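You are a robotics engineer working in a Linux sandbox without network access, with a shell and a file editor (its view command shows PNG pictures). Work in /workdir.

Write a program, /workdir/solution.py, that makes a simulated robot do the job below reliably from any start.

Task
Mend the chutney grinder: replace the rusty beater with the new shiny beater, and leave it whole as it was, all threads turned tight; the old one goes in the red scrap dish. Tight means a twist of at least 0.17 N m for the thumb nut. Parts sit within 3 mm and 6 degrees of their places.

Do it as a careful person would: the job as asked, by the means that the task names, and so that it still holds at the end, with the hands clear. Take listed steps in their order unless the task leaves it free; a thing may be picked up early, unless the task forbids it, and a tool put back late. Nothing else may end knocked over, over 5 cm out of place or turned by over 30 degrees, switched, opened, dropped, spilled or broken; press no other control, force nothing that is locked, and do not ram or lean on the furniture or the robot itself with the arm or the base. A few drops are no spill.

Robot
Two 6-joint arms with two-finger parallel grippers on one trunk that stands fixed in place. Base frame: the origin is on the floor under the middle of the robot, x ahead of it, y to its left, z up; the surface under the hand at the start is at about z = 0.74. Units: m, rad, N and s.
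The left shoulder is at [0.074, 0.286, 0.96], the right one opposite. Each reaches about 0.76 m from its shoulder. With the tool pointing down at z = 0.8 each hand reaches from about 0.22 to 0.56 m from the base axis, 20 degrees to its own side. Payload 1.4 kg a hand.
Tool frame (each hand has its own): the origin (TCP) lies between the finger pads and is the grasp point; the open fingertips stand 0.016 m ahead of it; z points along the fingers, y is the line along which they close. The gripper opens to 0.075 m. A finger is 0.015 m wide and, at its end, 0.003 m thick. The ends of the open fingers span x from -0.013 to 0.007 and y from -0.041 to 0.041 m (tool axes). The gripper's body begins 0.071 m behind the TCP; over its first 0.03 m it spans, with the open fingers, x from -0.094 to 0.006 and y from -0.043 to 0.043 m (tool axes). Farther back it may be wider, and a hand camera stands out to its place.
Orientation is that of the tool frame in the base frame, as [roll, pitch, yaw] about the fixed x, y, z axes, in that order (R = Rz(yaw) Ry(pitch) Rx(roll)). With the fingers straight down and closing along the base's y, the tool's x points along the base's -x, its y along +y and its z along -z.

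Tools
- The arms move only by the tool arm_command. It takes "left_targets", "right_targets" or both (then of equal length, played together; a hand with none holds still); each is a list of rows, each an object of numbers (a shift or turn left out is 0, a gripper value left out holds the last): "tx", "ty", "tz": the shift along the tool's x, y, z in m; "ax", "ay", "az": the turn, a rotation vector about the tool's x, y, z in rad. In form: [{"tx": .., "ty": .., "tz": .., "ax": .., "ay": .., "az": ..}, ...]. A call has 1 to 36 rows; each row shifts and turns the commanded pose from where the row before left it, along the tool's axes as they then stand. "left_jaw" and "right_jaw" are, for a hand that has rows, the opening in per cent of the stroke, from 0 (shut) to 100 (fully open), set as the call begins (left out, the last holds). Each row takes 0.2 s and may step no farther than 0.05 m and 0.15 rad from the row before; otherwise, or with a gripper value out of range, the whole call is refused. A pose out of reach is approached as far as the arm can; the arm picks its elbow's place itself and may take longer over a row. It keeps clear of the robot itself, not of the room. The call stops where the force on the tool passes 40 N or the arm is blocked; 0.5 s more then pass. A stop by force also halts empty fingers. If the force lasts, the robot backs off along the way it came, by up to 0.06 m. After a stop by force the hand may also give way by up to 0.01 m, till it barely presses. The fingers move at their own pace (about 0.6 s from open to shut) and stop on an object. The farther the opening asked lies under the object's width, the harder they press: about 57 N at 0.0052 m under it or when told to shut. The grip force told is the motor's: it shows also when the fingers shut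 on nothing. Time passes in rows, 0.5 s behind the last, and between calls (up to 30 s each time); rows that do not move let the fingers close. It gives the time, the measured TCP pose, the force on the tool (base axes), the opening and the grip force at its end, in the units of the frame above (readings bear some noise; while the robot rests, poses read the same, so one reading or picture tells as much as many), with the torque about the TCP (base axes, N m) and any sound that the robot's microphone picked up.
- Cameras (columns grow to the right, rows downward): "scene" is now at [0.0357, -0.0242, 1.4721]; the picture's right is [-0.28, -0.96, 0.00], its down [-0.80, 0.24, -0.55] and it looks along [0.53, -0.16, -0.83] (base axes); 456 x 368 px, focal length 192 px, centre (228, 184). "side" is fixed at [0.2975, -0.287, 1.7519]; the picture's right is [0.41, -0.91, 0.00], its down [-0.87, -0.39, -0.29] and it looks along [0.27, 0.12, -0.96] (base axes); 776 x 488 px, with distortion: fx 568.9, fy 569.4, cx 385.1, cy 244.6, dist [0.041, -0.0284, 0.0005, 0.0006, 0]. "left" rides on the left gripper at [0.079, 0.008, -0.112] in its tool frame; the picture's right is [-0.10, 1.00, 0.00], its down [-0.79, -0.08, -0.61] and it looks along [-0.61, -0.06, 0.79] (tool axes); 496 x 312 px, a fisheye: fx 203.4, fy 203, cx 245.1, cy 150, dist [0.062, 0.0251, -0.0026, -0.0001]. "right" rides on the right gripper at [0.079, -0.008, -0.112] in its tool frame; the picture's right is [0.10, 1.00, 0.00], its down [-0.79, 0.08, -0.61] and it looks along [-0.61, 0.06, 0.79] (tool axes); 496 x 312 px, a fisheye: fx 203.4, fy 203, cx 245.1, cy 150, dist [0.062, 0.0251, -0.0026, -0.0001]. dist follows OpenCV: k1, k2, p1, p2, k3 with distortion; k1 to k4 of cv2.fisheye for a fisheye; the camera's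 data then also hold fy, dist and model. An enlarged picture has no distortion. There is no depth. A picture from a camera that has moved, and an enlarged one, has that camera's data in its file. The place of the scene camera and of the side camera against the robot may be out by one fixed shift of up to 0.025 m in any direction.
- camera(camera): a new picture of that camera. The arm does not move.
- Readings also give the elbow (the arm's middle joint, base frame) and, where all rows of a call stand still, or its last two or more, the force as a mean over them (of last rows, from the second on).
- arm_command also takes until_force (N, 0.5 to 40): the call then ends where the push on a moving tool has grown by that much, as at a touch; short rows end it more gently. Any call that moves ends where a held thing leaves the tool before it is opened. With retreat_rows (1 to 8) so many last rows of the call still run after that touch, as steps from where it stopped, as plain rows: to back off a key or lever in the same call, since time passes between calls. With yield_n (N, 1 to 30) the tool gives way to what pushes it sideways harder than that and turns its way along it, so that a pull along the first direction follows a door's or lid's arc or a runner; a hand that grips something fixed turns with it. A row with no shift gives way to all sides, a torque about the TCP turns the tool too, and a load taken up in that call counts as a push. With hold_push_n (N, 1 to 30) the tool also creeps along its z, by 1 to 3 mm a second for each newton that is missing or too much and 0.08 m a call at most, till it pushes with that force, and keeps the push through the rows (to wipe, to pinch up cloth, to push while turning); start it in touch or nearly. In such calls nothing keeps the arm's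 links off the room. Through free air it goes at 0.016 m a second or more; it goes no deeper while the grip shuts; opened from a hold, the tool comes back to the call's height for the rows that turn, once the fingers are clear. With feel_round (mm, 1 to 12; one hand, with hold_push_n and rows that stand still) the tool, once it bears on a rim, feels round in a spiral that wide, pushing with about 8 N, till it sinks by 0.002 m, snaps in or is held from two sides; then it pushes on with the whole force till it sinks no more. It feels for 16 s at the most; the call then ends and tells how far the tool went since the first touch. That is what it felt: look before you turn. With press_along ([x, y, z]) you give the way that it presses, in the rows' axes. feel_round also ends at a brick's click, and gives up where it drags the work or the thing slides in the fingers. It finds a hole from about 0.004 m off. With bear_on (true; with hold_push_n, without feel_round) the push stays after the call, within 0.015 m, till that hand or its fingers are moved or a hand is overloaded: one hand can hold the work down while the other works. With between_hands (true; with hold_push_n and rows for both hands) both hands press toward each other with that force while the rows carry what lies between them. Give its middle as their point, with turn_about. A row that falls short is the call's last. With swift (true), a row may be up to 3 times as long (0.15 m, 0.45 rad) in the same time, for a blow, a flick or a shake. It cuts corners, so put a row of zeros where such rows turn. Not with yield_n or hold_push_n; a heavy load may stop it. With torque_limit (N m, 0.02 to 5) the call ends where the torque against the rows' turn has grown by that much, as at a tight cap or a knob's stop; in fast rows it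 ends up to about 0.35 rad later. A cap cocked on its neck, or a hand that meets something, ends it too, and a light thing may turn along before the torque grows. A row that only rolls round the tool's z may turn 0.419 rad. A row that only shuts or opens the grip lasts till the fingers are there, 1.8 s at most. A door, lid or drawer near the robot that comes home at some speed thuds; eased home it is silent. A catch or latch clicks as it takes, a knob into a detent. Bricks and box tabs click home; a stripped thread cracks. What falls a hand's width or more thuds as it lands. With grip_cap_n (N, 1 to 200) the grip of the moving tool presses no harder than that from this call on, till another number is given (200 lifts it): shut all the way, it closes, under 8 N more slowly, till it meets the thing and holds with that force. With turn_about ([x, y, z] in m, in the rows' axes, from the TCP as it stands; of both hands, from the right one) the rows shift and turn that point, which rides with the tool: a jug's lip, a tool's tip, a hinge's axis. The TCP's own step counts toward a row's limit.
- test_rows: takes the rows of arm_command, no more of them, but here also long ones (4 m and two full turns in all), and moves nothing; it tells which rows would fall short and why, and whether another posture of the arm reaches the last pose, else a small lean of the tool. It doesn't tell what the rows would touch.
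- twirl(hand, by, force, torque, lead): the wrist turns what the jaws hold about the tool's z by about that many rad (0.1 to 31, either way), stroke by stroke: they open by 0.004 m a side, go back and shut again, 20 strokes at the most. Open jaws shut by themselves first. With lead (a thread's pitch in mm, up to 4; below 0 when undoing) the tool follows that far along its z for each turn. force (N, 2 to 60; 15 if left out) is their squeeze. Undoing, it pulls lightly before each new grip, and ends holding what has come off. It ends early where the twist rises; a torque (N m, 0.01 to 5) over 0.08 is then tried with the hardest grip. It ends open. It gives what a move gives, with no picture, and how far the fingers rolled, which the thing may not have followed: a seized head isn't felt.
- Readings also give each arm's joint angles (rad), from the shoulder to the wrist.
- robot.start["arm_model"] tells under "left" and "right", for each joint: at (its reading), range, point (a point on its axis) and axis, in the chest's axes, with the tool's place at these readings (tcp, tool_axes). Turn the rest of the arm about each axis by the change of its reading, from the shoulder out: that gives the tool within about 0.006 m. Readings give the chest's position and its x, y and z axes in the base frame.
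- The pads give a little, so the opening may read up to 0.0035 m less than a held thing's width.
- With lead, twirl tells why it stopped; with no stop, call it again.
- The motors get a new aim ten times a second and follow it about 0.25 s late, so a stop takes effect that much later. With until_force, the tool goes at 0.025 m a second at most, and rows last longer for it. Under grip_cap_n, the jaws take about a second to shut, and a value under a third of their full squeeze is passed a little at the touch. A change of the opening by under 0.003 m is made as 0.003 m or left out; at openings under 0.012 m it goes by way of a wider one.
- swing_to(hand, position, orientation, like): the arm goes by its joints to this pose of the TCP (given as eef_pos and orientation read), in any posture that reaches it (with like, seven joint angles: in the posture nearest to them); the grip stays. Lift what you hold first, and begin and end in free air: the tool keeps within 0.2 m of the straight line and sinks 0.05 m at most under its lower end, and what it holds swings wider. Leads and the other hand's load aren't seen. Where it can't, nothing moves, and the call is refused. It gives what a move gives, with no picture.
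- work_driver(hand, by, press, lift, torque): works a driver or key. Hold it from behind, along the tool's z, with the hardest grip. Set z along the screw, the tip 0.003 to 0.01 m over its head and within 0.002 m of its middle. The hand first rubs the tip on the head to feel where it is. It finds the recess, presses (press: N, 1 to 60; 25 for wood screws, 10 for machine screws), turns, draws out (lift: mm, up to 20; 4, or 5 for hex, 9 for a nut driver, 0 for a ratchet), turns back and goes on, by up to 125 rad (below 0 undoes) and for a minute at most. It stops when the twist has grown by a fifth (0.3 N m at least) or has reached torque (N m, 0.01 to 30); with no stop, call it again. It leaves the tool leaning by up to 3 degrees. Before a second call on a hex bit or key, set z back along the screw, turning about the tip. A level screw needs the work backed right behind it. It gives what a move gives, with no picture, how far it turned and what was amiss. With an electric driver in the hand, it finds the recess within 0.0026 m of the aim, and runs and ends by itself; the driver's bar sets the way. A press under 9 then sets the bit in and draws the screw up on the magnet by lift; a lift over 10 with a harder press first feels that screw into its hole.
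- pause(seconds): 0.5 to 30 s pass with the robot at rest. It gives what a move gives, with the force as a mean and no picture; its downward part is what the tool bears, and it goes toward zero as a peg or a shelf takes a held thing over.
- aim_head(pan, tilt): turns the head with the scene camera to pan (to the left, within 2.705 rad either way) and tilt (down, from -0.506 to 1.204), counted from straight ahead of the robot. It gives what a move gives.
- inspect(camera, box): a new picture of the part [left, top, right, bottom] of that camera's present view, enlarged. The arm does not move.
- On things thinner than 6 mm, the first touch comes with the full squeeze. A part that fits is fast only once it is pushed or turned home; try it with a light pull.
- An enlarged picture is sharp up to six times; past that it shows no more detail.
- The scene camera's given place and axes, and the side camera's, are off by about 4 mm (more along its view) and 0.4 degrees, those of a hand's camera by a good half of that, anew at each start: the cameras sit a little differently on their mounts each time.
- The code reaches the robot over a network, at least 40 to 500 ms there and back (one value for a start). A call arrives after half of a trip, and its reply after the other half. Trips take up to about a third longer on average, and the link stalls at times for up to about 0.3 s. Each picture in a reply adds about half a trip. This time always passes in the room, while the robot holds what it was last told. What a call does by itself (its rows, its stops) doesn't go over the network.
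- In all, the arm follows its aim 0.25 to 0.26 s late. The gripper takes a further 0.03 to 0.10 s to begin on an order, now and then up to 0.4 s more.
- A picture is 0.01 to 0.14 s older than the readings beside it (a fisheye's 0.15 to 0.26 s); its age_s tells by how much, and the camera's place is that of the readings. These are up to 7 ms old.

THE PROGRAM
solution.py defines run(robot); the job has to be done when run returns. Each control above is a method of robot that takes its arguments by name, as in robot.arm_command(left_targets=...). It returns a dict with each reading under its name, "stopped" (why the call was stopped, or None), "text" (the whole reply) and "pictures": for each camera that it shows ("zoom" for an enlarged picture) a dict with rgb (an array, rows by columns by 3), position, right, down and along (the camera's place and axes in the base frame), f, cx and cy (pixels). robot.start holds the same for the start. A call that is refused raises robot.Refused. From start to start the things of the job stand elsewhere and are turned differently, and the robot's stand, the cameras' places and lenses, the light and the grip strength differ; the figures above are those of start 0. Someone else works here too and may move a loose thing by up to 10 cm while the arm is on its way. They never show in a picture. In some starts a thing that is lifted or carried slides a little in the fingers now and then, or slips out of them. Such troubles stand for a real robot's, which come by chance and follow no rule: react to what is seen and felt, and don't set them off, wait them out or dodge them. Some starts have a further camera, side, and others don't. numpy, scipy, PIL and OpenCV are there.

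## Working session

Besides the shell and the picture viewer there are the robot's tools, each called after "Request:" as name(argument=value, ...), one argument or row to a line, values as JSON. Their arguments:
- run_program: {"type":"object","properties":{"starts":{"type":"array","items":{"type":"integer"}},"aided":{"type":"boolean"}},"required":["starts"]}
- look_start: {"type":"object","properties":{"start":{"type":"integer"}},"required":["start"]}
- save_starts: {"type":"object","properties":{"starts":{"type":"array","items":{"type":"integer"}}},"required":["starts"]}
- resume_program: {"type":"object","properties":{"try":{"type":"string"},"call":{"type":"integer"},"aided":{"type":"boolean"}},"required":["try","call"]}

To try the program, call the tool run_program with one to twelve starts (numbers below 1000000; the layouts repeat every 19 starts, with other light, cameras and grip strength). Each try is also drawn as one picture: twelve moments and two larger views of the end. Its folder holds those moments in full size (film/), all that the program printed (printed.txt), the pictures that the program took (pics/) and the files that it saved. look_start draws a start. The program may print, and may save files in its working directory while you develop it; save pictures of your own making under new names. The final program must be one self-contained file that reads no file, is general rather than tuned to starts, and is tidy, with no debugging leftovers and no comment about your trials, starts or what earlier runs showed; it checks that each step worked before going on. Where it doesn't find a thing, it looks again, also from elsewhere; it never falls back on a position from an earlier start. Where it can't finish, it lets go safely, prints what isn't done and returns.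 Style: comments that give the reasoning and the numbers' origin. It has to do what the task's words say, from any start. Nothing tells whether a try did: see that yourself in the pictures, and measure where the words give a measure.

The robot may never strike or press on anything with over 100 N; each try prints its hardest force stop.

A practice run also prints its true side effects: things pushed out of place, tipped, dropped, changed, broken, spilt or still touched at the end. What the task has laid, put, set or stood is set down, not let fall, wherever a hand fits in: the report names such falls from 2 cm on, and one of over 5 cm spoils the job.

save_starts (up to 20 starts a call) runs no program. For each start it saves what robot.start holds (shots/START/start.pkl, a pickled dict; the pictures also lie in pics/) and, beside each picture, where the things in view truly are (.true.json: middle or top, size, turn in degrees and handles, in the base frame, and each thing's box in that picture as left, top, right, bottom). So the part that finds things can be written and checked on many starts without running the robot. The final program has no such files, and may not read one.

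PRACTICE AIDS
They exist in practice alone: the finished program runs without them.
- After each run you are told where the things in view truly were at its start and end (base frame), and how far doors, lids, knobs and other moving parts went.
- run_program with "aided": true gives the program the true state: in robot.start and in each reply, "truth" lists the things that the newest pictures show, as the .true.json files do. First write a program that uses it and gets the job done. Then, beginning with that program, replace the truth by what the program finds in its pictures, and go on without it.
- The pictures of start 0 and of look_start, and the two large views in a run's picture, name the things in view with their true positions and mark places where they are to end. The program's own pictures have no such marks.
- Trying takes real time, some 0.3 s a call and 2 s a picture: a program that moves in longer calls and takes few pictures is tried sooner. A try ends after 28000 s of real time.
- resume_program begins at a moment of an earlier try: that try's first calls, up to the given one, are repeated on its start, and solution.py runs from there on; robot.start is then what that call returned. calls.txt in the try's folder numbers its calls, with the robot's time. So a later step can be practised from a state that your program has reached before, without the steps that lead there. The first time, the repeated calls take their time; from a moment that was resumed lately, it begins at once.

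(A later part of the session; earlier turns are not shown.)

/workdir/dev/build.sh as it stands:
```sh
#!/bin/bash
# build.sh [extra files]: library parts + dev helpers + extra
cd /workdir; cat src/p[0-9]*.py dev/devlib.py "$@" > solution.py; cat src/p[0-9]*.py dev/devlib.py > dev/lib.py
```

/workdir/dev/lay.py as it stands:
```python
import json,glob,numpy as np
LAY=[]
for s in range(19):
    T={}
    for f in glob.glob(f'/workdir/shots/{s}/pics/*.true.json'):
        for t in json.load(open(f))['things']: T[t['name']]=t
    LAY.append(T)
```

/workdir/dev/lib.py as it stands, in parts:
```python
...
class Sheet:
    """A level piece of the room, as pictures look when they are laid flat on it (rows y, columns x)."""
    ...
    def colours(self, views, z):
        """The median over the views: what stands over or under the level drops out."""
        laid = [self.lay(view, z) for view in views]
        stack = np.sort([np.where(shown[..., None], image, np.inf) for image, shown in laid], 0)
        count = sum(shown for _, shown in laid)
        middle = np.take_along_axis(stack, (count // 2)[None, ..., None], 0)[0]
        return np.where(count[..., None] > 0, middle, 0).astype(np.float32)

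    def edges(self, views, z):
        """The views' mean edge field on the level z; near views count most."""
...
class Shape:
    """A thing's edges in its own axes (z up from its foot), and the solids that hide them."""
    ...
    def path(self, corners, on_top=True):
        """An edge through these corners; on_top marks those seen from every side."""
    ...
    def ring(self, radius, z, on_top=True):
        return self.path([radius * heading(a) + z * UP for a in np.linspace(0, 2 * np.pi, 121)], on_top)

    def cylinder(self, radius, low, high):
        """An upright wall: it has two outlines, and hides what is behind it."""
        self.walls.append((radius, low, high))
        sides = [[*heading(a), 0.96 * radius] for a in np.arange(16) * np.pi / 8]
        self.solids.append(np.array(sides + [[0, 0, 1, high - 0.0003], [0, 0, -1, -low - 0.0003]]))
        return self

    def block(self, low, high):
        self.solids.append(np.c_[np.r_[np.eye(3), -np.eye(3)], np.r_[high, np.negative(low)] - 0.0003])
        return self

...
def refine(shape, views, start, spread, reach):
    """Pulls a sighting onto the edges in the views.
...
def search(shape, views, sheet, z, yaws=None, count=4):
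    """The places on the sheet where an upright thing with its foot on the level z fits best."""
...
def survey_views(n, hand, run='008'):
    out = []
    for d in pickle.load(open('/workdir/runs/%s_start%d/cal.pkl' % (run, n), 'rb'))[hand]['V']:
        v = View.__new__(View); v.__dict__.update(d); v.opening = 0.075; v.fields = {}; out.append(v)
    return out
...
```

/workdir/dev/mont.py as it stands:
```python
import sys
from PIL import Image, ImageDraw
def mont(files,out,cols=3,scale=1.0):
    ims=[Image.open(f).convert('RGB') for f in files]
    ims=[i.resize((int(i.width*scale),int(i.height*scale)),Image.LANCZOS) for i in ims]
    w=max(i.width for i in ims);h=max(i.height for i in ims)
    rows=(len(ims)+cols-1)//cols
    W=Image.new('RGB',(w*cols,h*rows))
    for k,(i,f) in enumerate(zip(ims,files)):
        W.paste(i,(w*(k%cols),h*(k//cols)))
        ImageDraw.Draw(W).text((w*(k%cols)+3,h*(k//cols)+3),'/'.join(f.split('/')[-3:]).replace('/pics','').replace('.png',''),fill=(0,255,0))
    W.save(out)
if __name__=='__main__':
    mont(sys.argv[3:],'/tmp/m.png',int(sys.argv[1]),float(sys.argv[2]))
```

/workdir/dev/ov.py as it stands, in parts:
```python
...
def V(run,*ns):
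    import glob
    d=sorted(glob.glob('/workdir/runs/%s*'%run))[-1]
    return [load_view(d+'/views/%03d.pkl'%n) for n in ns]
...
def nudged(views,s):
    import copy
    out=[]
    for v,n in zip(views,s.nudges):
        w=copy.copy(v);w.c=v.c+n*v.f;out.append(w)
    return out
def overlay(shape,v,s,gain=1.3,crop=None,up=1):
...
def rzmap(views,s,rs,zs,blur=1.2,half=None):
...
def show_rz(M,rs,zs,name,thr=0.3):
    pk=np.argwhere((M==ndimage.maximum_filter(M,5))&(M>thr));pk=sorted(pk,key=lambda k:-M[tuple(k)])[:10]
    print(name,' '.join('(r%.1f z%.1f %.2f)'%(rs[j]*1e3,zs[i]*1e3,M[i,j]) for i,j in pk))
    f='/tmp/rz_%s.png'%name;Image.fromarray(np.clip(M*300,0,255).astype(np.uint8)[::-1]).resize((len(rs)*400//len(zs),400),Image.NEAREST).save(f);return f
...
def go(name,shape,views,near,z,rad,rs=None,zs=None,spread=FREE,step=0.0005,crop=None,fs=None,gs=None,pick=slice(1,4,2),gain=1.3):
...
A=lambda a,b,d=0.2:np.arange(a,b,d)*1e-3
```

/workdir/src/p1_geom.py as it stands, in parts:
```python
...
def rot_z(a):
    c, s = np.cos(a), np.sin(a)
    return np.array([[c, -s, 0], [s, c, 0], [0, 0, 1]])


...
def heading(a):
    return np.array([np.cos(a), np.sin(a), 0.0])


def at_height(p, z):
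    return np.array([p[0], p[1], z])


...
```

View /tmp/m.png

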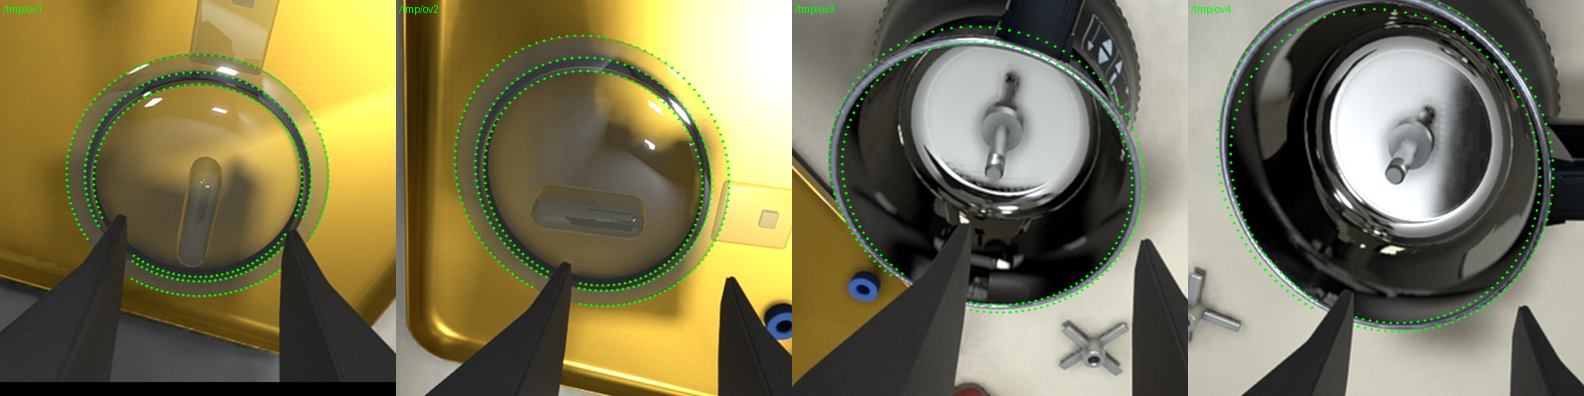

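View /tmp/m1.png

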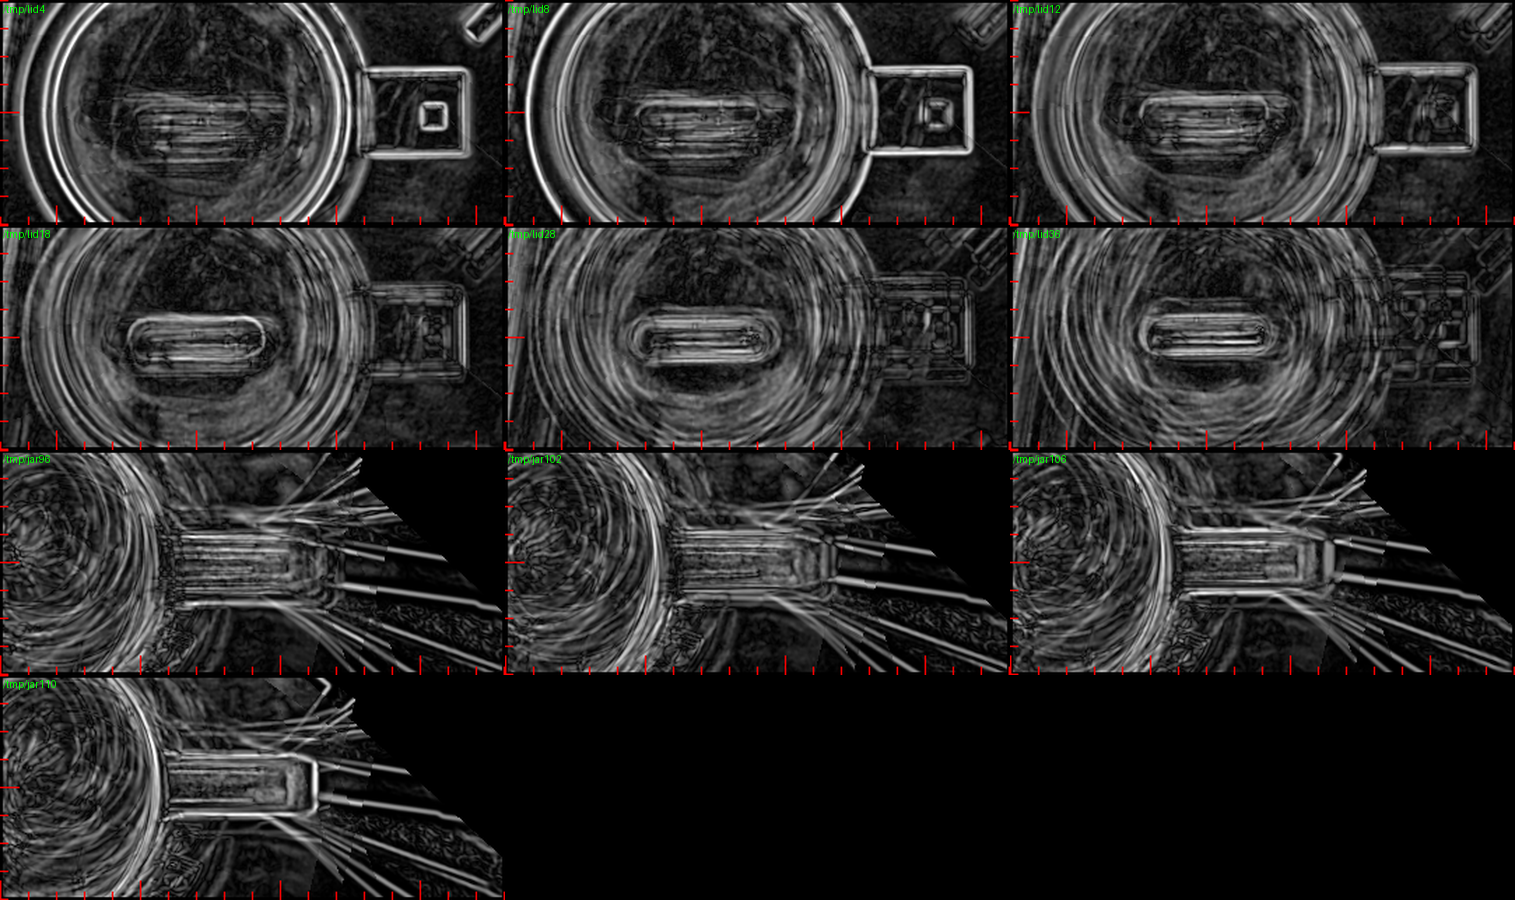

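```bash
cd /workdir && cat > src/p5_shapes.py <<'E'
# ---------------------------------------------------------------- the things' shapes
# All sizes are in metres and were measured from enlarged pictures taken all round each thing.

def oblong(x0, x1, half_width, z):
    """Three sides of a rectangle, open toward x0."""
    return [(x0, half_width, z), (x1, half_width, z), (x1, -half_width, z), (x0, -half_width, z)]


def rounded_square(half_x, half_y, radius, z):
    corners = [np.array([sx * (half_x - radius), sy * (half_y - radius), z]) + radius * heading(i * np.pi / 2 + a)
               for i, (sx, sy) in enumerate(((1, 1), (-1, 1), (-1, -1), (1, -1))) for a in np.linspace(0, np.pi / 2, 7)]
    return corners + corners[:1]


def add_nut(shape, z):
    return shape.ring(0.010, z + 0.018).ring(0.0118, z + 0.016).ring(0.0118, z + 0.0045, False).cylinder(
        0.0118, z + 0.0045, z + 0.016)


def add_bush(shape, radius, z, height):
    """The collar and the beater's hub: a tube with an 8.7 mm bore and chamfered edges."""
    top = z + height
    shape.ring(radius, top - 0.0008).ring(0.00435, top - 0.0012).ring(0.005, top + 0.0002)
    return shape.cylinder(radius, z, top - 0.0008)


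def add_blades(shape):
    """Two flat bars, 68 x 8 x 3 mm; the low one lies along x."""
    for quarter in range(4):
        z, spin = (0.0035, 0.0085)[quarter % 2], rot_z(quarter * np.pi / 2)
        shape.path(oblong(0.009, 0.0338, 0.0038, z + 0.0008) @ spin.T)
        shape.path(oblong(0.009, 0.0338, 0.0038, z - 0.0010) @ spin.T, False)
    return shape.block((-0.034, -0.0039, 0.002), (0.034, 0.0039, 0.0044)).block((-0.0039, -0.034, 0.007), (0.0039, 0.034, 0.0094))


def add_stud(shape, bare_from):
    return shape.ring(0.003, 0.040).ring(0.004, 0.0387).cylinder(0.004, bare_from, 0.0387)


def add_lid(shape, z):
    """The clear lid shows by its rim, its dark gasket, the tab (along x) and the fin."""
    shape.ring(0.0622, z + 0.0084).ring(0.0546, z + 0.0044).ring(0.0506, z + 0.0056)
    shape.path(oblong(0.062, 0.096, 0.015, z + 0.009))
    for y in (0.007, -0.007):
        shape.path([(-0.018, y, z + 0.034), (0.018, y, z + 0.034)], False)
    return shape


def add_jar(shape):
    """The jar's body and handle (along x), without the rim."""
    shape.path(oblong(0.062, 0.114, 0.011, 0.107))
    shape.ring(0.0695, 0.004, False).cylinder(0.0695, 0.002, 0.008).cylinder(0.055, 0.06, 0.104)
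    return shape


LID_SEAT, STUD_FOOT = 0.104, 0.050      # heights in the jar: the lid's foot, the flange under the beater
BEATER_HEIGHT, COLLAR_HEIGHT, NUT_HEIGHT = 0.018, 0.010, 0.018

NUT = add_nut(Shape(0.001), 0)
COLLAR = add_bush(Shape(0.001), 0.010, 0, COLLAR_HEIGHT).ring(0.010, 0.0002, False)
BEATER = add_blades(add_bush(Shape(0.0013, 36, np.pi), 0.009, 0, BEATER_HEIGHT))
STUD = add_stud(Shape(0.0008), 0).ring(0.010, 0).cylinder(0.010, -0.005, 0)
LID = add_lid(Shape(0.003, 90), 0)
CLOSED_JAR = add_jar(add_lid(Shape(0.003, 90), LID_SEAT))
OPEN_JAR = add_jar(Shape(0.003, 90).ring(0.0582, 0.1085).ring(0.0552, 0.1095))
TRAY = Shape(0.006, 45, np.pi).path(rounded_square(0.125, 0.1175, 0.02, 0.014))
DISH = Shape(0.003, 18, np.pi / 2).path(rounded_square(0.0525, 0.0525, 0.01, 0.021))


E
git mv 2>/dev/null; mv src/p5_moves.py src/p7_moves.py; dev/build.sh; cat > /tmp/a.py <<'E'
import sys; sys.path.insert(0,'/workdir/dev')
from ov import *
from lay import LAY
fs=[];gs=[];K=dict(fs=fs,gs=gs)
for n in (0,4,5,13,16,18):
  for h in ('right','left'):
    Vs=survey_views(n,h);T=LAY[n];j=T['chutney jar'];J=np.array(j['centre'])-0.023*heading(np.radians(j['yaw']))
    t=time.time();c=search(CLOSED_JAR,Vs,Sheet((0.27,-0.27),(0.65,0.25),0.003),0.74);t1=time.time()
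    r=[refine(CLOSED_JAR,Vs,s,np.array([.005,.005,.003,.002,.002,.1]),0.006) for s in c[:2]];s=max(r,key=lambda s:s.fit)
    print(n,h,[round(float(x.fit),2) for x in c],[round(x.fit,2) for x in r],((s.p-at_height(J,.74))*1e3).round(1),round(np.degrees(s.yaw)-j['yaw'],1),'%.1f %.1f'%(t1-t,time.time()-t1))
    if n in(5,13) and h=='right':
        W=nudged(Vs,s);gs.append(show_rz(rzmap(W,s,A(35,80,.8),A(-10,135,.8),0.8),A(35,80,.8),A(-10,135,.8),'jar%d'%n,0.4));fs+=[overlay(CLOSED_JAR,v,s,crop=(0.14,0.06)) for v in W[6:12:3]]
    if h=='right':
      for name,shape,tn in (('tray',TRAY,'brass tray'),('dish',DISH,'scrap dish'),('beater',BEATER,'shiny beater')):
        t=time.time();c=search(shape,Vs,Sheet((0.25,-0.62),(0.88,0.1),0.002 if name=='beater' else 0.003),0.74)
        r=[refine(shape,Vs,s,np.array([.005,.005,.003,.002,.002,.1]),0.005) for s in c[:3]];s=max(r,key=lambda s:s.fit)
        P=T[tn].get('centre') or T[tn]['top']
        print('    ',name,[round(float(x.fit),2) for x in c],[round(x.fit,2) for x in r],((s.p-at_height(P,.74))*1e3).round(1),round(np.degrees(s.yaw),1),T[tn]['yaw'],'%.1f'%(time.time()-t))
        if n in (5,13) and name!='beater': fs.append(overlay(shape,nudged(Vs,s)[0 if name=='tray' else 1],s,crop=(0.2 if name=='tray' else 0.09,0)))
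mont(fs,'/tmp/m.png',4,0.8)
E
python3 /tmp/a.py
```

```text
0 right [0.38, 0.36, 0.34, 0.33] [0.63, 0.59] [-3.5 -6.3  4.5] -2.0 1.2 0.4
     tray [0.62, 0.43, 0.4, 0.4] [0.98, 0.71, 0.78] [ 2.5 -8.1 -3.7] 0.8 -90.0 0.8
     dish [0.48, 0.32, 0.31, 0.3] [0.88, 0.57, 0.5] [ 1.8 -3.1 -5.5] -0.9 180.0 0.7
     beater [0.16, 0.16, 0.15, 0.15] [0.43, 0.37, 0.37] [-6.5 -2.4  0.1] 123.2 -55.0 4.8
0 left [0.42, 0.38, 0.37, 0.36] [0.65, 0.61] [ 1.2 10.1  3.4] 0.7 1.2 0.5
4 right [0.38, 0.35, 0.35, 0.34] [0.63, 0.58] [-2.9 -4.8  3. ] -1.0 1.1 0.4
     tray [0.71, 0.5, 0.47, 0.46] [1.02, 0.72, 0.81] [-0.8 -4.1 -3.4] 0.1 -90.0 0.9
     dish [0.52, 0.32, 0.3, 0.29] [0.84, 0.49, 0.54] [-4.7 -0.9 -5.9] 39.8 40.0 0.7
     beater [0.21, 0.18, 0.15, 0.15] [0.42, 0.43, 0.35] [-0.6 -3.5 -5.4] 177.0 86.0 4.5
4 left [0.35, 0.34, 0.32, 0.32] [0.64, 0.62] [-3.5 -5.7  3.2] -2.6 1.1 0.3
5 right [0.4, 0.36, 0.36, 0.35] [0.64, 0.59] [ -2.7 -11.1   5.7] -1.3 1.0 0.4
jar5 (r55.8 z108.4 0.75) (r58.2 z106.0 0.74) (r59.8 z114.0 0.58) (r70.2 z4.4 0.57) (r50.2 z110.8 0.48) (r51.0 z99.6 0.41)
     tray [0.7, 0.48, 0.48, 0.47] [1.0, 0.7, 0.81] [  2.8 -11.7  -2.8] 0.8 -90.0 0.9
     dish [0.6, 0.37, 0.36, 0.33] [0.93, 0.54, 0.57] [ 6.1 -8.2 -8.5] -0.8 -92.0 0.7
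     beater [0.24, 0.21, 0.16, 0.16] [0.41, 0.4, 0.3] [-0.7 -7.   0.1] 101.4 -78.0 4.8
5 left [0.39, 0.36, 0.35, 0.34] [0.64, 0.59] [-5.1  0.9  5.7] -1.8 1.0 0.4
13 right [0.39, 0.36, 0.35, 0.34] [0.61, 0.57] [-1.5 -1.1  4.6] -1.4 1.1 0.4
jar13 (r58.2 z106.0 0.76) (r59.0 z114.0 0.62) (r70.2 z3.6 0.57) (r50.2 z110.8 0.45) (r51.0 z99.6 0.41)
     tray [0.72, 0.51, 0.46, 0.44] [0.98, 0.69, 0.79] [-1.  -2.4 -2.6] 0.0 -90.0 0.9
     dish [0.58, 0.34, 0.33, 0.3] [0.87, 0.48, 0.53] [ 1.9 -1.1 -8.1] 16.6 -73.0 0.9
     beater [0.22, 0.19, 0.16, 0.16] [0.44, 0.43, 0.37] [-4.1 -0.1 -0.9] 130.4 132.0 4.6
13 left [0.34, 0.31, 0.31, 0.31] [0.65, 0.61] [-4.7 -9.4  6.7] -1.3 1.1 0.4
16 right [0.34, 0.32, 0.3, 0.3] [0.64, 0.62] [-2.3  4.3  3.4] -4.0 1.1 0.4
     tray [0.67, 0.48, 0.48, 0.47] [0.99, 0.8, 0.7] [-4.6  4.2 -5.2] -0.8 -90.0 1.0
     dish [0.52, 0.32, 0.29, 0.29] [0.91, 0.46, 0.47] [-1.1 -0.9 -8.6] 82.3 -97.0 0.7
     beater [0.23, 0.19, 0.16, 0.16] [0.49, 0.49, 0.39] [-3.2  2.7 -4.6] 1.3 2.0 4.8
16 left [0.39, 0.35, 0.35, 0.35] [0.66, 0.61] [-4.   5.6  3.4] -0.2 1.2 0.4
18 right [0.34, 0.32, 0.32, 0.31] [0.64, 0.62] [-4.5 -3.4  2.1] -2.1 1.1 0.4
     tray [0.69, 0.47, 0.45, 0.45] [1.01, 0.85, 0.86] [ 1.7 -0.9 -5.8] 0.3 -90.0 1.0
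     dish [0.46, 0.31, 0.3, 0.27] [0.78, 0.48, 0.44] [-14.1   4.3  -2.2] 41.6 41.0 0.8
     beater [0.15, 0.15, 0.14, 0.14] [0.37, 0.37, 0.35] [-306.5  -66.     1.3] 89.9 -160.0 4.7
18 left [0.37, 0.36, 0.33, 0.33] [0.62, 0.59] [-3.4 -6.5  3.4] -2.6 1.1 0.4
```

View /tmp/m.png

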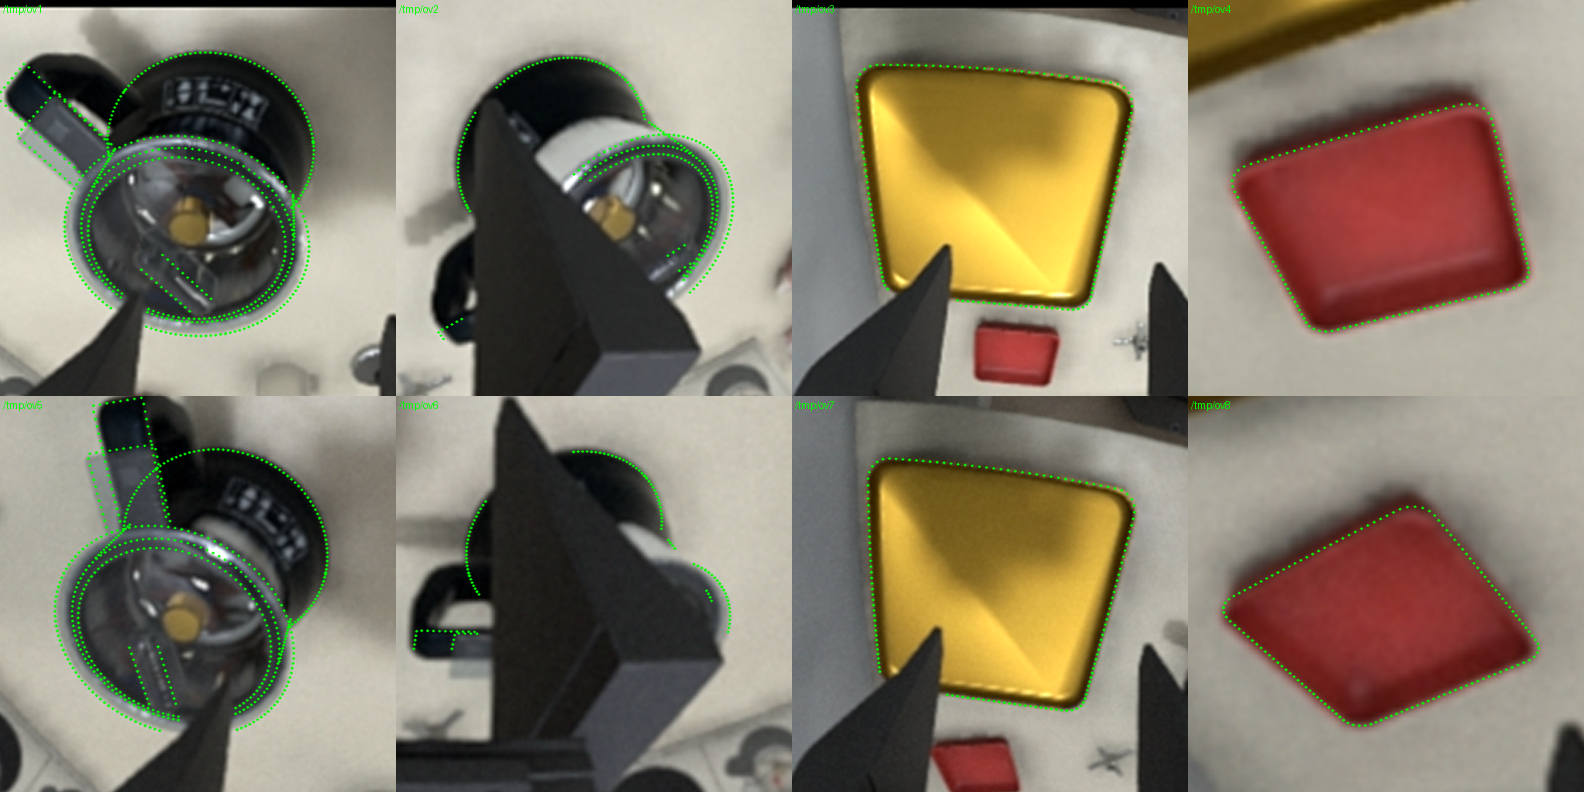

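```bash
cd /workdir && cat > /tmp/a.py <<'E'
import sys; sys.path.insert(0,'/workdir/dev')
from ov import *
fs=[]
for n in (0,4,5,13,16,18):
    Vs=survey_views(n,'right');S=Sheet((0.25,-0.62),(0.9,0.2),0.002)
    C=S.colours(Vs,0.748);f='/tmp/c%d.png'%n;Image.fromarray(np.clip(C*1.2,0,255).astype(np.uint8).transpose(1,0,2)[::-1,::-1]).save(f);fs.append(f)
mont(fs,'/tmp/m.png',3,1.25)
E
python3 /tmp/a.py
```

```text
(no output)
```

View /tmp/m.png

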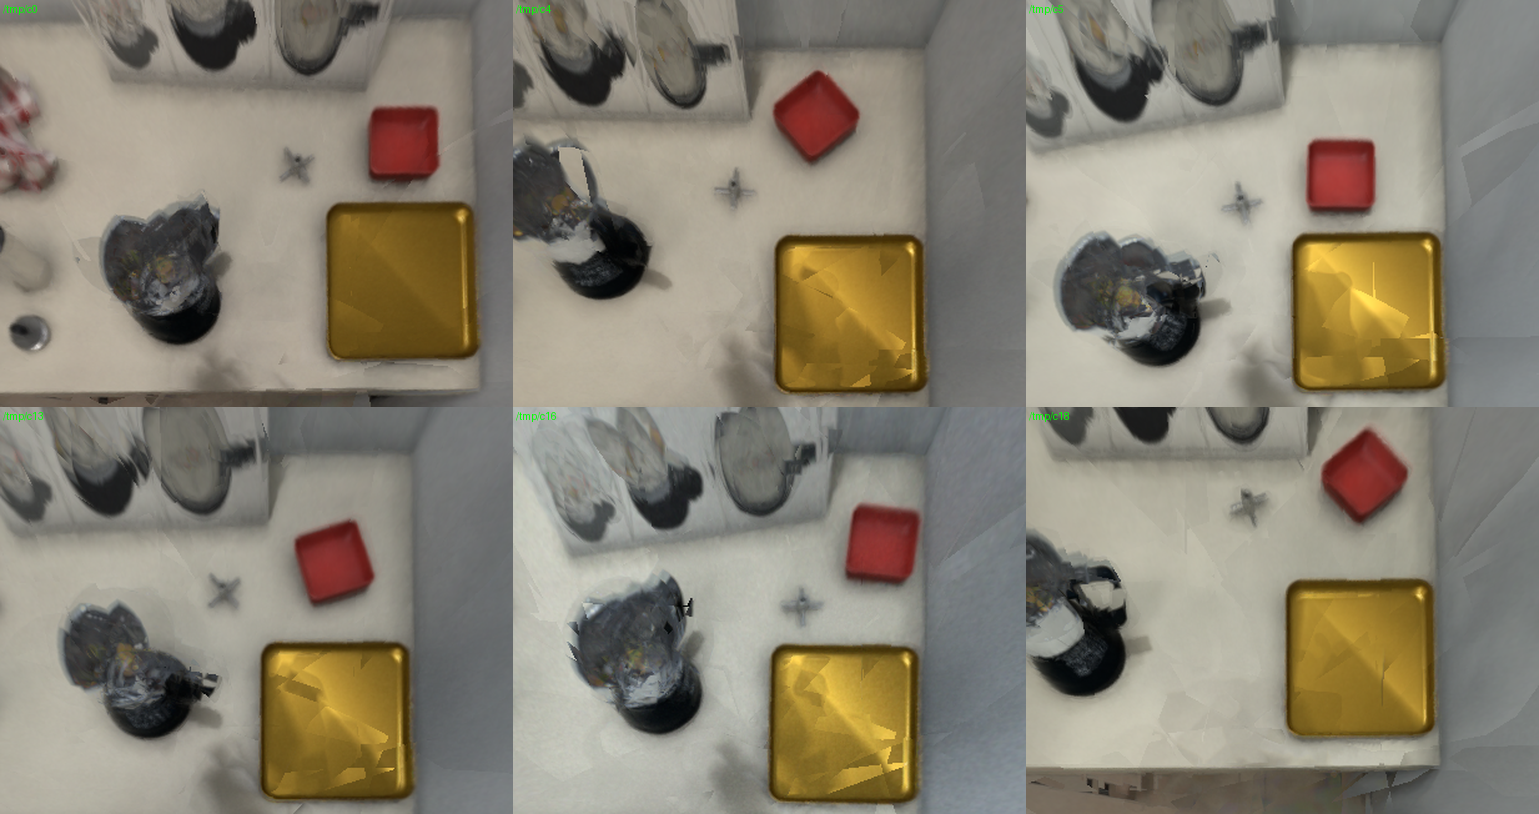

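```bash
cd /workdir
for r in 024 025 026; do sed -n '/^def run/,$p' runs/${r}_start5/solution.py; done; cut -c1-175 runs/026_start5/out.txt | grep -v "^   T" | sed -n '1,200p' | awk 'NR<12 || NR%3==0' | head -50
```

```text
def run(robot):
    L,R=resume_arms(robot,'/workdir/runs/008_start5/cal.pkl','023_start5')
    J=np.array([0.3915,-0.0715,0]);az=R.azimuth(J);z=0.8435
    R.grip(0.034);R.move(J+[0,0,z]);resync(R)
    for k in range(22):
        R.move(J+[0,0,z],down(az+1.2),angle=0.14);R.grip(0)
        ok=R.move(J+[0,0,z-0.0005],down(az-1.2),angle=0.14,torque_limit=0.15);z-=0.0005
        tr(robot,'thumb nut','chutney jar')
        if not ok: break
        R.grip(0.034)
def run(robot):
    L,R=resume_arms(robot,'/workdir/runs/008_start5/cal.pkl','024_start5')
    y0=yaw_of(R.R)
    for k in range(36):
        R.move(R=down(y0-0.025*(k+1)),rest=2)
        T=truth(robot,None,'right');y=np.degrees(yaw_of(R.pose()[1]))
        dbg('X',k,'cmd %.1f got %.1f'%(np.degrees(y0-0.025*(k+1)),y),'Tz',R.torque[2],'nut',T['thumb nut']['yaw'],'jar',T['chutney jar']['yaw'],'beater',T.get('rusty beater',{}).get('yaw'),[l for l in R.reply['text'].split('\n') if 'heard' in l or 'stop' in l])
def run(robot):
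    L,R=resume_arms(robot,'/workdir/runs/008_start5/cal.pkl','025_start5')
    y0=yaw_of(R.R)
    for k in range(30):
        R.move(R=down(y0-0.04*(k+1)),rest=2)
        T=truth(robot,None,'right');y=np.degrees(yaw_of(R.pose()[1]))
        dbg('X',k,'cmd %.1f got %.1f'%(np.degrees(y0-0.04*(k+1)),y),'Tz',R.torque[2],'nut',T['thumb nut']['yaw'],'jar',T['chutney jar']['yaw'],'beater',T.get('rusty beater',{}).get('yaw'),[l for l in R.reply['text'].split('\n') if 'heard' in l or 'stop' in l])
    dbg('X',T['thumb nut'],T['chutney jar'])
  . r t727.3 n3  [ 0.3924 -0.076   0.8332] e [ 0.4 -2.4 -0. ] [-0.   0.6  5.3] F [-5.8 -3.   0. ] T [ 0.24 -0.08  0.58] w 0.0227 g 57.9 
X 0 cmd 1.0 got 6.3 Tz 0.58 nut 86.0 jar 135.0 beater 132.0 []
  . r t728.6 n3  [ 0.3922 -0.0761  0.8333] e [ 0.2 -2.4  0.1] [0.3 0.2 4.9] F [ 2.2  1.7 -0.1] T [0.21 0.02 0.48] w 0.0227 g 57.8 
X 1 cmd -1.2 got 3.7 Tz 0.48 nut 86.0 jar 135.0 beater 132.0 []
  . r t729.9 n3  [ 0.3925 -0.0761  0.8333] e [ 0.5 -2.5  0.1] [0.2 0.5 4.6] F [-1.6  0.5  0.1] T [ 0.11 -0.09  0.5 ] w 0.0227 g 57.9 
X 2 cmd -3.5 got 1.0 Tz 0.5 nut 85.0 jar 135.0 beater 132.0 []
  . r t731.1 n3  [ 0.3925 -0.0764  0.8329] e [ 0.5 -2.7 -0.3] [0.1 0.7 4.1] F [-4.9 -2.   0.1] T [ 0.18 -0.1   0.42] w 0.023 g 58.1 
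X 3 cmd -5.8 got -1.7 Tz 0.42 nut 85.0 jar 135.0 beater 132.0 []
  . r t732.4 n3  [ 0.3921 -0.0765  0.8331] e [ 0.1 -2.9 -0.1] [0.2 0.3 3.9] F [4.7 3.3 0.4] T [ 0.07 -0.04  0.41] w 0.023 g 58.3 
X 4 cmd -8.1 got -4.3 Tz 0.41 nut 84.0 jar 135.0 beater 132.0 []
  . r t733.7 n3  [ 0.3925 -0.0764  0.833 ] e [ 0.5 -2.7 -0.2] [0.2 0.5 3.8] F [2.4 2.3 0.1] T [ 0.05 -0.07  0.36] w 0.023 g 58.2 
X 5 cmd -10.4 got -6.7 Tz 0.36 nut 84.0 jar 135.0 beater 132.0 []
  . r t736.2 n3  [ 0.3918 -0.0761  0.8332] e [-0.2 -2.5 -0. ] [0.2 0.4 3.3] F [ 4.6  3.3 -0.1] T [-0.16  0.03  0.31] w 0.0227 g 58.4 
X 8 cmd -17.3 got -14.6 Tz 0.2 nut 84.0 jar 135.0 beater 132.0 []
  . r t740.1 n3  [ 0.392  -0.0763  0.833 ] e [ 0.  -2.7 -0.2] [0.  0.2 3.1] F [-1.3  0.4 -0.1] T [-0.08  0.    0.26] w 0.0223 g 58.1 
X 11 cmd -24.2 got -20.4 Tz 0.33 nut 84.0 jar 135.0 beater 132.0 []
  . r t743.9 n3  [ 0.3918 -0.0769  0.8331] e [-0.2 -3.3 -0.1] [0.2 0.1 4.5] F [4.2 3.6 0. ] T [-0.01 -0.11  0.53] w 0.0223 g 57.9 
X 14 cmd -31.0 got -26.2 Tz 0.51 nut 82.0 jar 134.0 beater 132.0 []
  . r t747.7 n3  [ 0.391  -0.0777  0.833 ] e [-1.  -4.  -0.2] [-0.3  0.3  5.3] F [ 3.5  2.1 -0. ] T [ 0.09 -0.02  0.57] w 0.0227 g 58.2 
X 17 cmd -37.9 got -32.9 Tz 0.54 nut 80.0 jar 134.0 beater 131.0 []
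  . r t751.6 n3  [ 0.3909 -0.0773  0.833 ] e [-1.1 -3.7 -0.3] [-0.2  0.3  4.3] F [ 3.5  2.3 -0.2] T [ 0.05 -0.12  0.42] w 0.023 g 58.0 
X 20 cmd -44.8 got -41.0 Tz 0.32 nut 80.0 jar 134.0 beater 131.0 []
  . r t755.4 n3  [ 0.3898 -0.0766  0.8327] e [-2.2 -3.  -0.5] [-0.4  0.4  3. ] F [3.4 2.2 0.1] T [-0.18  0.14  0.25] w 0.0227 g 58.4 
X 23 cmd -51.7 got -48.9 Tz 0.25 nut 80.0 jar 134.0 beater 131.0 []
  . r t759.3 n3  [ 0.3904 -0.0771  0.8328] e [-1.6 -3.4 -0.4] [-0.5  0.8  3.5] F [3.4 2.3 0.3] T [ 0.02 -0.11  0.25] w 0.0223 g 58.0 
X 26 cmd -58.5 got -54.9 Tz 0.32 nut 79.0 jar 134.0 beater 131.0 []
  . r t763.1 n3  [ 0.3903 -0.0772  0.833 ] e [-1.7 -3.5 -0.2] [-0.4  0.2  4.7] F [4.6 1.9 0.1] T [-0.04 -0.1   0.48] w 0.0223 g 57.8 
X 29 cmd -65.4 got -60.5 Tz 0.54 nut 78.0 jar 134.0 beater 131.0 []
```

```bash
cd /workdir && sed -n '/^def run/,$p' runs/023_start5/solution.py; grep "^X" runs/025_start5/out.txt | cut -c1-80 | awk 'NR%2==1' | head -14; grep -v "^   T" runs/024_start5/out.txt | grep torque_limit | cut -c1-175 | sed -n '1,3p;13,20p'; grep -n "F \[" runs/019_start5/out.txt | cut -c1-150 | sed -n '1,16p'
```

```text
def run(robot):
    L,R=resume_arms(robot,'/workdir/runs/008_start5/cal.pkl','022_start5')
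    J=np.array([0.3915,-0.0715,0]);az=R.azimuth(J)
    R.move(J+[0,0,0.862]);R.settle(0.001,upright=False);R.move(J+[0,0,0.845],step=0.004);R.move(J+[0,0,0.813],step=0.006);tr(robot,'rusty beater')
    R.grip(0.028);R.move(J+[0,0,0.885]);tr(robot,'rusty beater')
    C=np.array([0.4356,-0.2557,0])
    R.move(C+[0,0,0.885],down(0.2),jaw=0.034);R.move(C+[0,0,0.78]);R.settle(0.001,upright=False);R.move(C+[0,0,0.760],step=0.006);R.grip(0);tr(robot,'sealing collar')
    R.move(C+[0,0,0.885]);R.move(J+[0,0,0.885],down(az));R.move(J+[0,0,0.852]);R.settle(0.001,upright=False);zoom(R,J+[0,0,0.835],40);tr(robot,'sealing collar')
    R.move(J+[0,0,0.835],step=0.003);R.move(J+[0,0,0.821],step=0.004);tr(robot,'sealing collar');R.grip(0.03);R.move(J+[0,0,0.885]);tr(robot,'sealing collar')
    C=np.array([0.4744,-0.26,0])
    R.move(C+[0,0,0.885],down(0.2),jaw=0.038);R.move(C+[0,0,0.785]);R.settle(0.001,upright=False);R.move(C+[0,0,0.762],step=0.006);R.grip(0);tr(robot,'thumb nut')
    R.move(C+[0,0,0.885]);R.move(J+[0,0,0.885],down(az+1.2));R.move(J+[0,0,0.856]);R.settle(0.001,upright=False);zoom(R,J+[0,0,0.84],40);tr(robot,'thumb nut')
    for z in (0.848,0.845,0.842,0.840):R.move(J+[0,0,z],step=0.002,rest=2);tr(robot,'thumb nut')
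    for k in range(4):
        R.move(R=down(az+1.2-0.6*(k+1)),angle=0.14);tr(robot,'thumb nut')
    z1=R.pose()[0][2];R.move(R.p+0.008*UP,rest=2,step=0.003);tr(robot,'thumb nut','chutney jar')
X 0 cmd 53.5 got 54.7 Tz 0.05 nut 111.0 jar 136.0 beater 137.0 []
X 2 cmd 50.6 got 53.0 Tz 0.19 nut 109.0 jar 136.0 beater 137.0 []
X 4 cmd 47.7 got 50.4 Tz 0.19 nut 107.0 jar 136.0 beater 136.0 []
X 6 cmd 44.9 got 47.9 Tz 0.25 nut 104.0 jar 136.0 beater 136.0 []
X 8 cmd 42.0 got 45.1 Tz 0.31 nut 102.0 jar 136.0 beater 136.0 []
X 10 cmd 39.1 got 42.8 Tz 0.33 nut 100.0 jar 136.0 beater 135.0 []
X 12 cmd 36.3 got 40.0 Tz 0.38 nut 98.0 jar 136.0 beater 135.0 []
X 14 cmd 33.4 got 37.1 Tz 0.35 nut 97.0 jar 136.0 beater 135.0 []
X 16 cmd 30.6 got 33.8 Tz 0.38 nut 96.0 jar 136.0 beater 135.0 []
X 18 cmd 27.7 got 31.0 Tz 0.26 nut 95.0 jar 136.0 beater 135.0 []
X 20 cmd 24.8 got 27.5 Tz 0.26 nut 95.0 jar 136.0 beater 135.0 []
X 22 cmd 22.0 got 24.3 Tz 0.15 nut 95.0 jar 136.0 beater 135.0 []
X 24 cmd 19.1 got 22.2 Tz 0.25 nut 94.0 jar 136.0 beater 135.0 []
X 26 cmd 16.2 got 19.5 Tz 0.31 nut 94.0 jar 135.0 beater 134.0 []
  . r t491.9 n18 {'torque_limit': 0.15} [ 0.3934 -0.0725  0.8419] e [ 1.9 -1.  -1.1] [-0.3 -0.6  0.5] F [4.3 3.5 0.1] T [-0.26 -0.1   0.05] w 0.0227 g 58.4 
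  . r t503.9 n18 {'torque_limit': 0.15} [ 0.3931 -0.0722  0.8417] e [ 1.6 -0.7 -0.8] [-0.6 -0.2  0.5] F [5.4 4.  0.6] T [-0.21  0.05  0.05] w 0.0223 g 58.0 
  . r t516.1 n18 {'torque_limit': 0.15} [ 0.3939 -0.0733  0.841 ] e [ 2.4 -1.8 -1. ] [-0.5 -0.3  0.1] F [5.2 3.7 0.1] T [-0.2   0.11  0.08] w 0.0227 g 58.2 
  . r t642.7 n18 {'torque_limit': 0.15} [ 0.3934 -0.0731  0.8343] e [ 1.9 -1.6 -2.7] [-0.5 -0.5  0.2] F [6.8 4.2 0.3] T [-0.37  0.23  0.07] w 0.0223 g 58.1 
  . r t656.7 n18 {'torque_limit': 0.15} [ 0.3923 -0.0723  0.8343] e [ 0.8 -0.8 -2.2] [-0.4  0.   0.2] F [5.1 4.2 0.1] T [-0.31  0.04  0.06] w 0.023 g 57.9 
  . r t670.1 n18 {'torque_limit': 0.15} [ 0.3932 -0.0728  0.8333] e [ 1.7 -1.3 -2.7] [-0.5 -0.2  0.4] F [1.5 2.6 0. ] T [-0.34  0.01  0.13] w 0.0223 g 58.0 
  . r t679.9 n18 {'torque_limit': 0.15} [ 0.3918 -0.0735  0.8331] e [ 0.3 -2.  -2.4] [-0.5  0.4 89.1] F [2.7 2.3 0.4] T [-0.06 -0.13 -0.07] w 0.023 g 57.9 ['stopped in row 7 (
1:  . r t265.1 n1 {'until_force': 0.5} [ 0.3876 -0.0722  0.8408] e [-0.5 -0.6 -1.8] [ 0.1  0.1 -0.2] F [1.  0.8 0.4] T [-0.02  0.03  0.03] w 0.0356 g 
2:  . r t266.2 n3 {'jaw': 45.33} [ 0.3882 -0.0717  0.841 ] e [0.6 0.5 0.2] [-0.  -0.   0.1] F [-2.5 -1.3  0.1] T [-0.03 -0.01  0.04] w 0.0356 g 0.0 
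3:  . r t267.0 n1  [ 0.3898 -0.0715  0.8414] e [-0.8  1.3 -0.6] [0.1 0.  0.3] F [ 2.9  0.9 -1.2] T [-0.01  0.03  0.09] w 0.0356 g 0.1 
4:  . r t268.4 n3 {'jaw': 0.0} [ 0.3912 -0.0707  0.8411] e [ 0.6  2.1 -0.9] [ 0.3 -0.4 -0.3] F [ 4.3  2.6 -0. ] T [-0.07  0.15  0.  ] w 0.023 g 57.8 
5:  . r t272.6 n18  [ 0.3927 -0.0721  0.8423] e [ 2.1  0.7 -1.7] [ 0.1 -0.5 -0.7] F [ 5.9  1.7 -0.5] T [ 0.12  0.29 -0.07] w 0.023 g 58.5 
6:  . r t273.6 n2  [ 0.3926 -0.0723  0.8426] e [ 2.   0.5 -4.4] [ 0.  -0.5 -0.7] F [ 4.1 -0.1 -2.3] T [ 0.    0.19 -0.07] w 0.023 g 58.5 
9:  . r t274.4 n1  [ 0.3928 -0.0723  0.8423] e [ 2.2  0.5 -1.7] [ 0.1 -0.5 -0.7] F [7.6 2.2 0. ] T [ 0.07  0.47 -0.08] w 0.023 g 58.2 
10:  . r t275.6 n3 {'jaw': 45.33} [ 0.3922 -0.0729  0.8424] e [ 1.6 -0.1 -1.6] [ 0.  -0.2 -0.5] F [ 0.9  0.2 -1.4] T [-0.05 -0.03 -0.03] w 0.0338 g 0.
11:  . r t279.8 n18  [ 0.3902 -0.0724  0.8412] e [-0.4  0.4 -1.3] [-0.2 -0.1 -0.1] F [ 5.2  3.3 -0.8] T [0.05 0.05 0.05] w 0.0338 g 0.0 
12:  . r t281.2 n3 {'jaw': 0.0} [ 0.3912 -0.0712  0.8412] e [ 0.6  1.6 -1.3] [ 0.4 -0.3 -0.2] F [2.  2.  0.1] T [-0.09  0.01  0.03] w 0.0227 g 57.6 
13:  . r t285.4 n18  [ 0.3933 -0.0716  0.8434] e [ 2.7  1.2 -1.1] [ 0.2 -0.6 -0.6] F [3.  1.  1.1] T [ 0.    0.03 -0.04] w 0.0227 g 58.2 
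14:  . r t286.4 n2  [ 0.392  -0.0717  0.845 ] e [ 1.4  1.1 -2.5] [-0.  -0.4 -0.5] F [ 1.1 -0.4 -2.8] T [ 0.01 -0.05  0.01] w 0.0227 g 57.6 
17:  . r t287.6 n2  [ 0.3908 -0.0726  0.8576] e [ 0.2  0.2 -2.4] [-0.1 -0.2 -0.5] F [-1.7 -1.4 -2.2] T [ 0.04 -0.04  0.  ] w 0.0227 g 57.9 
19:  . r t288.7 n2  [ 0.3912 -0.0723  0.8819] e [ 0.6  0.5 -3.1] [-0.1 -0.2 -0.5] F [ 1.   0.4 -2.5] T [-0.01 -0.07  0.02] w 0.0227 g 57.7 
```

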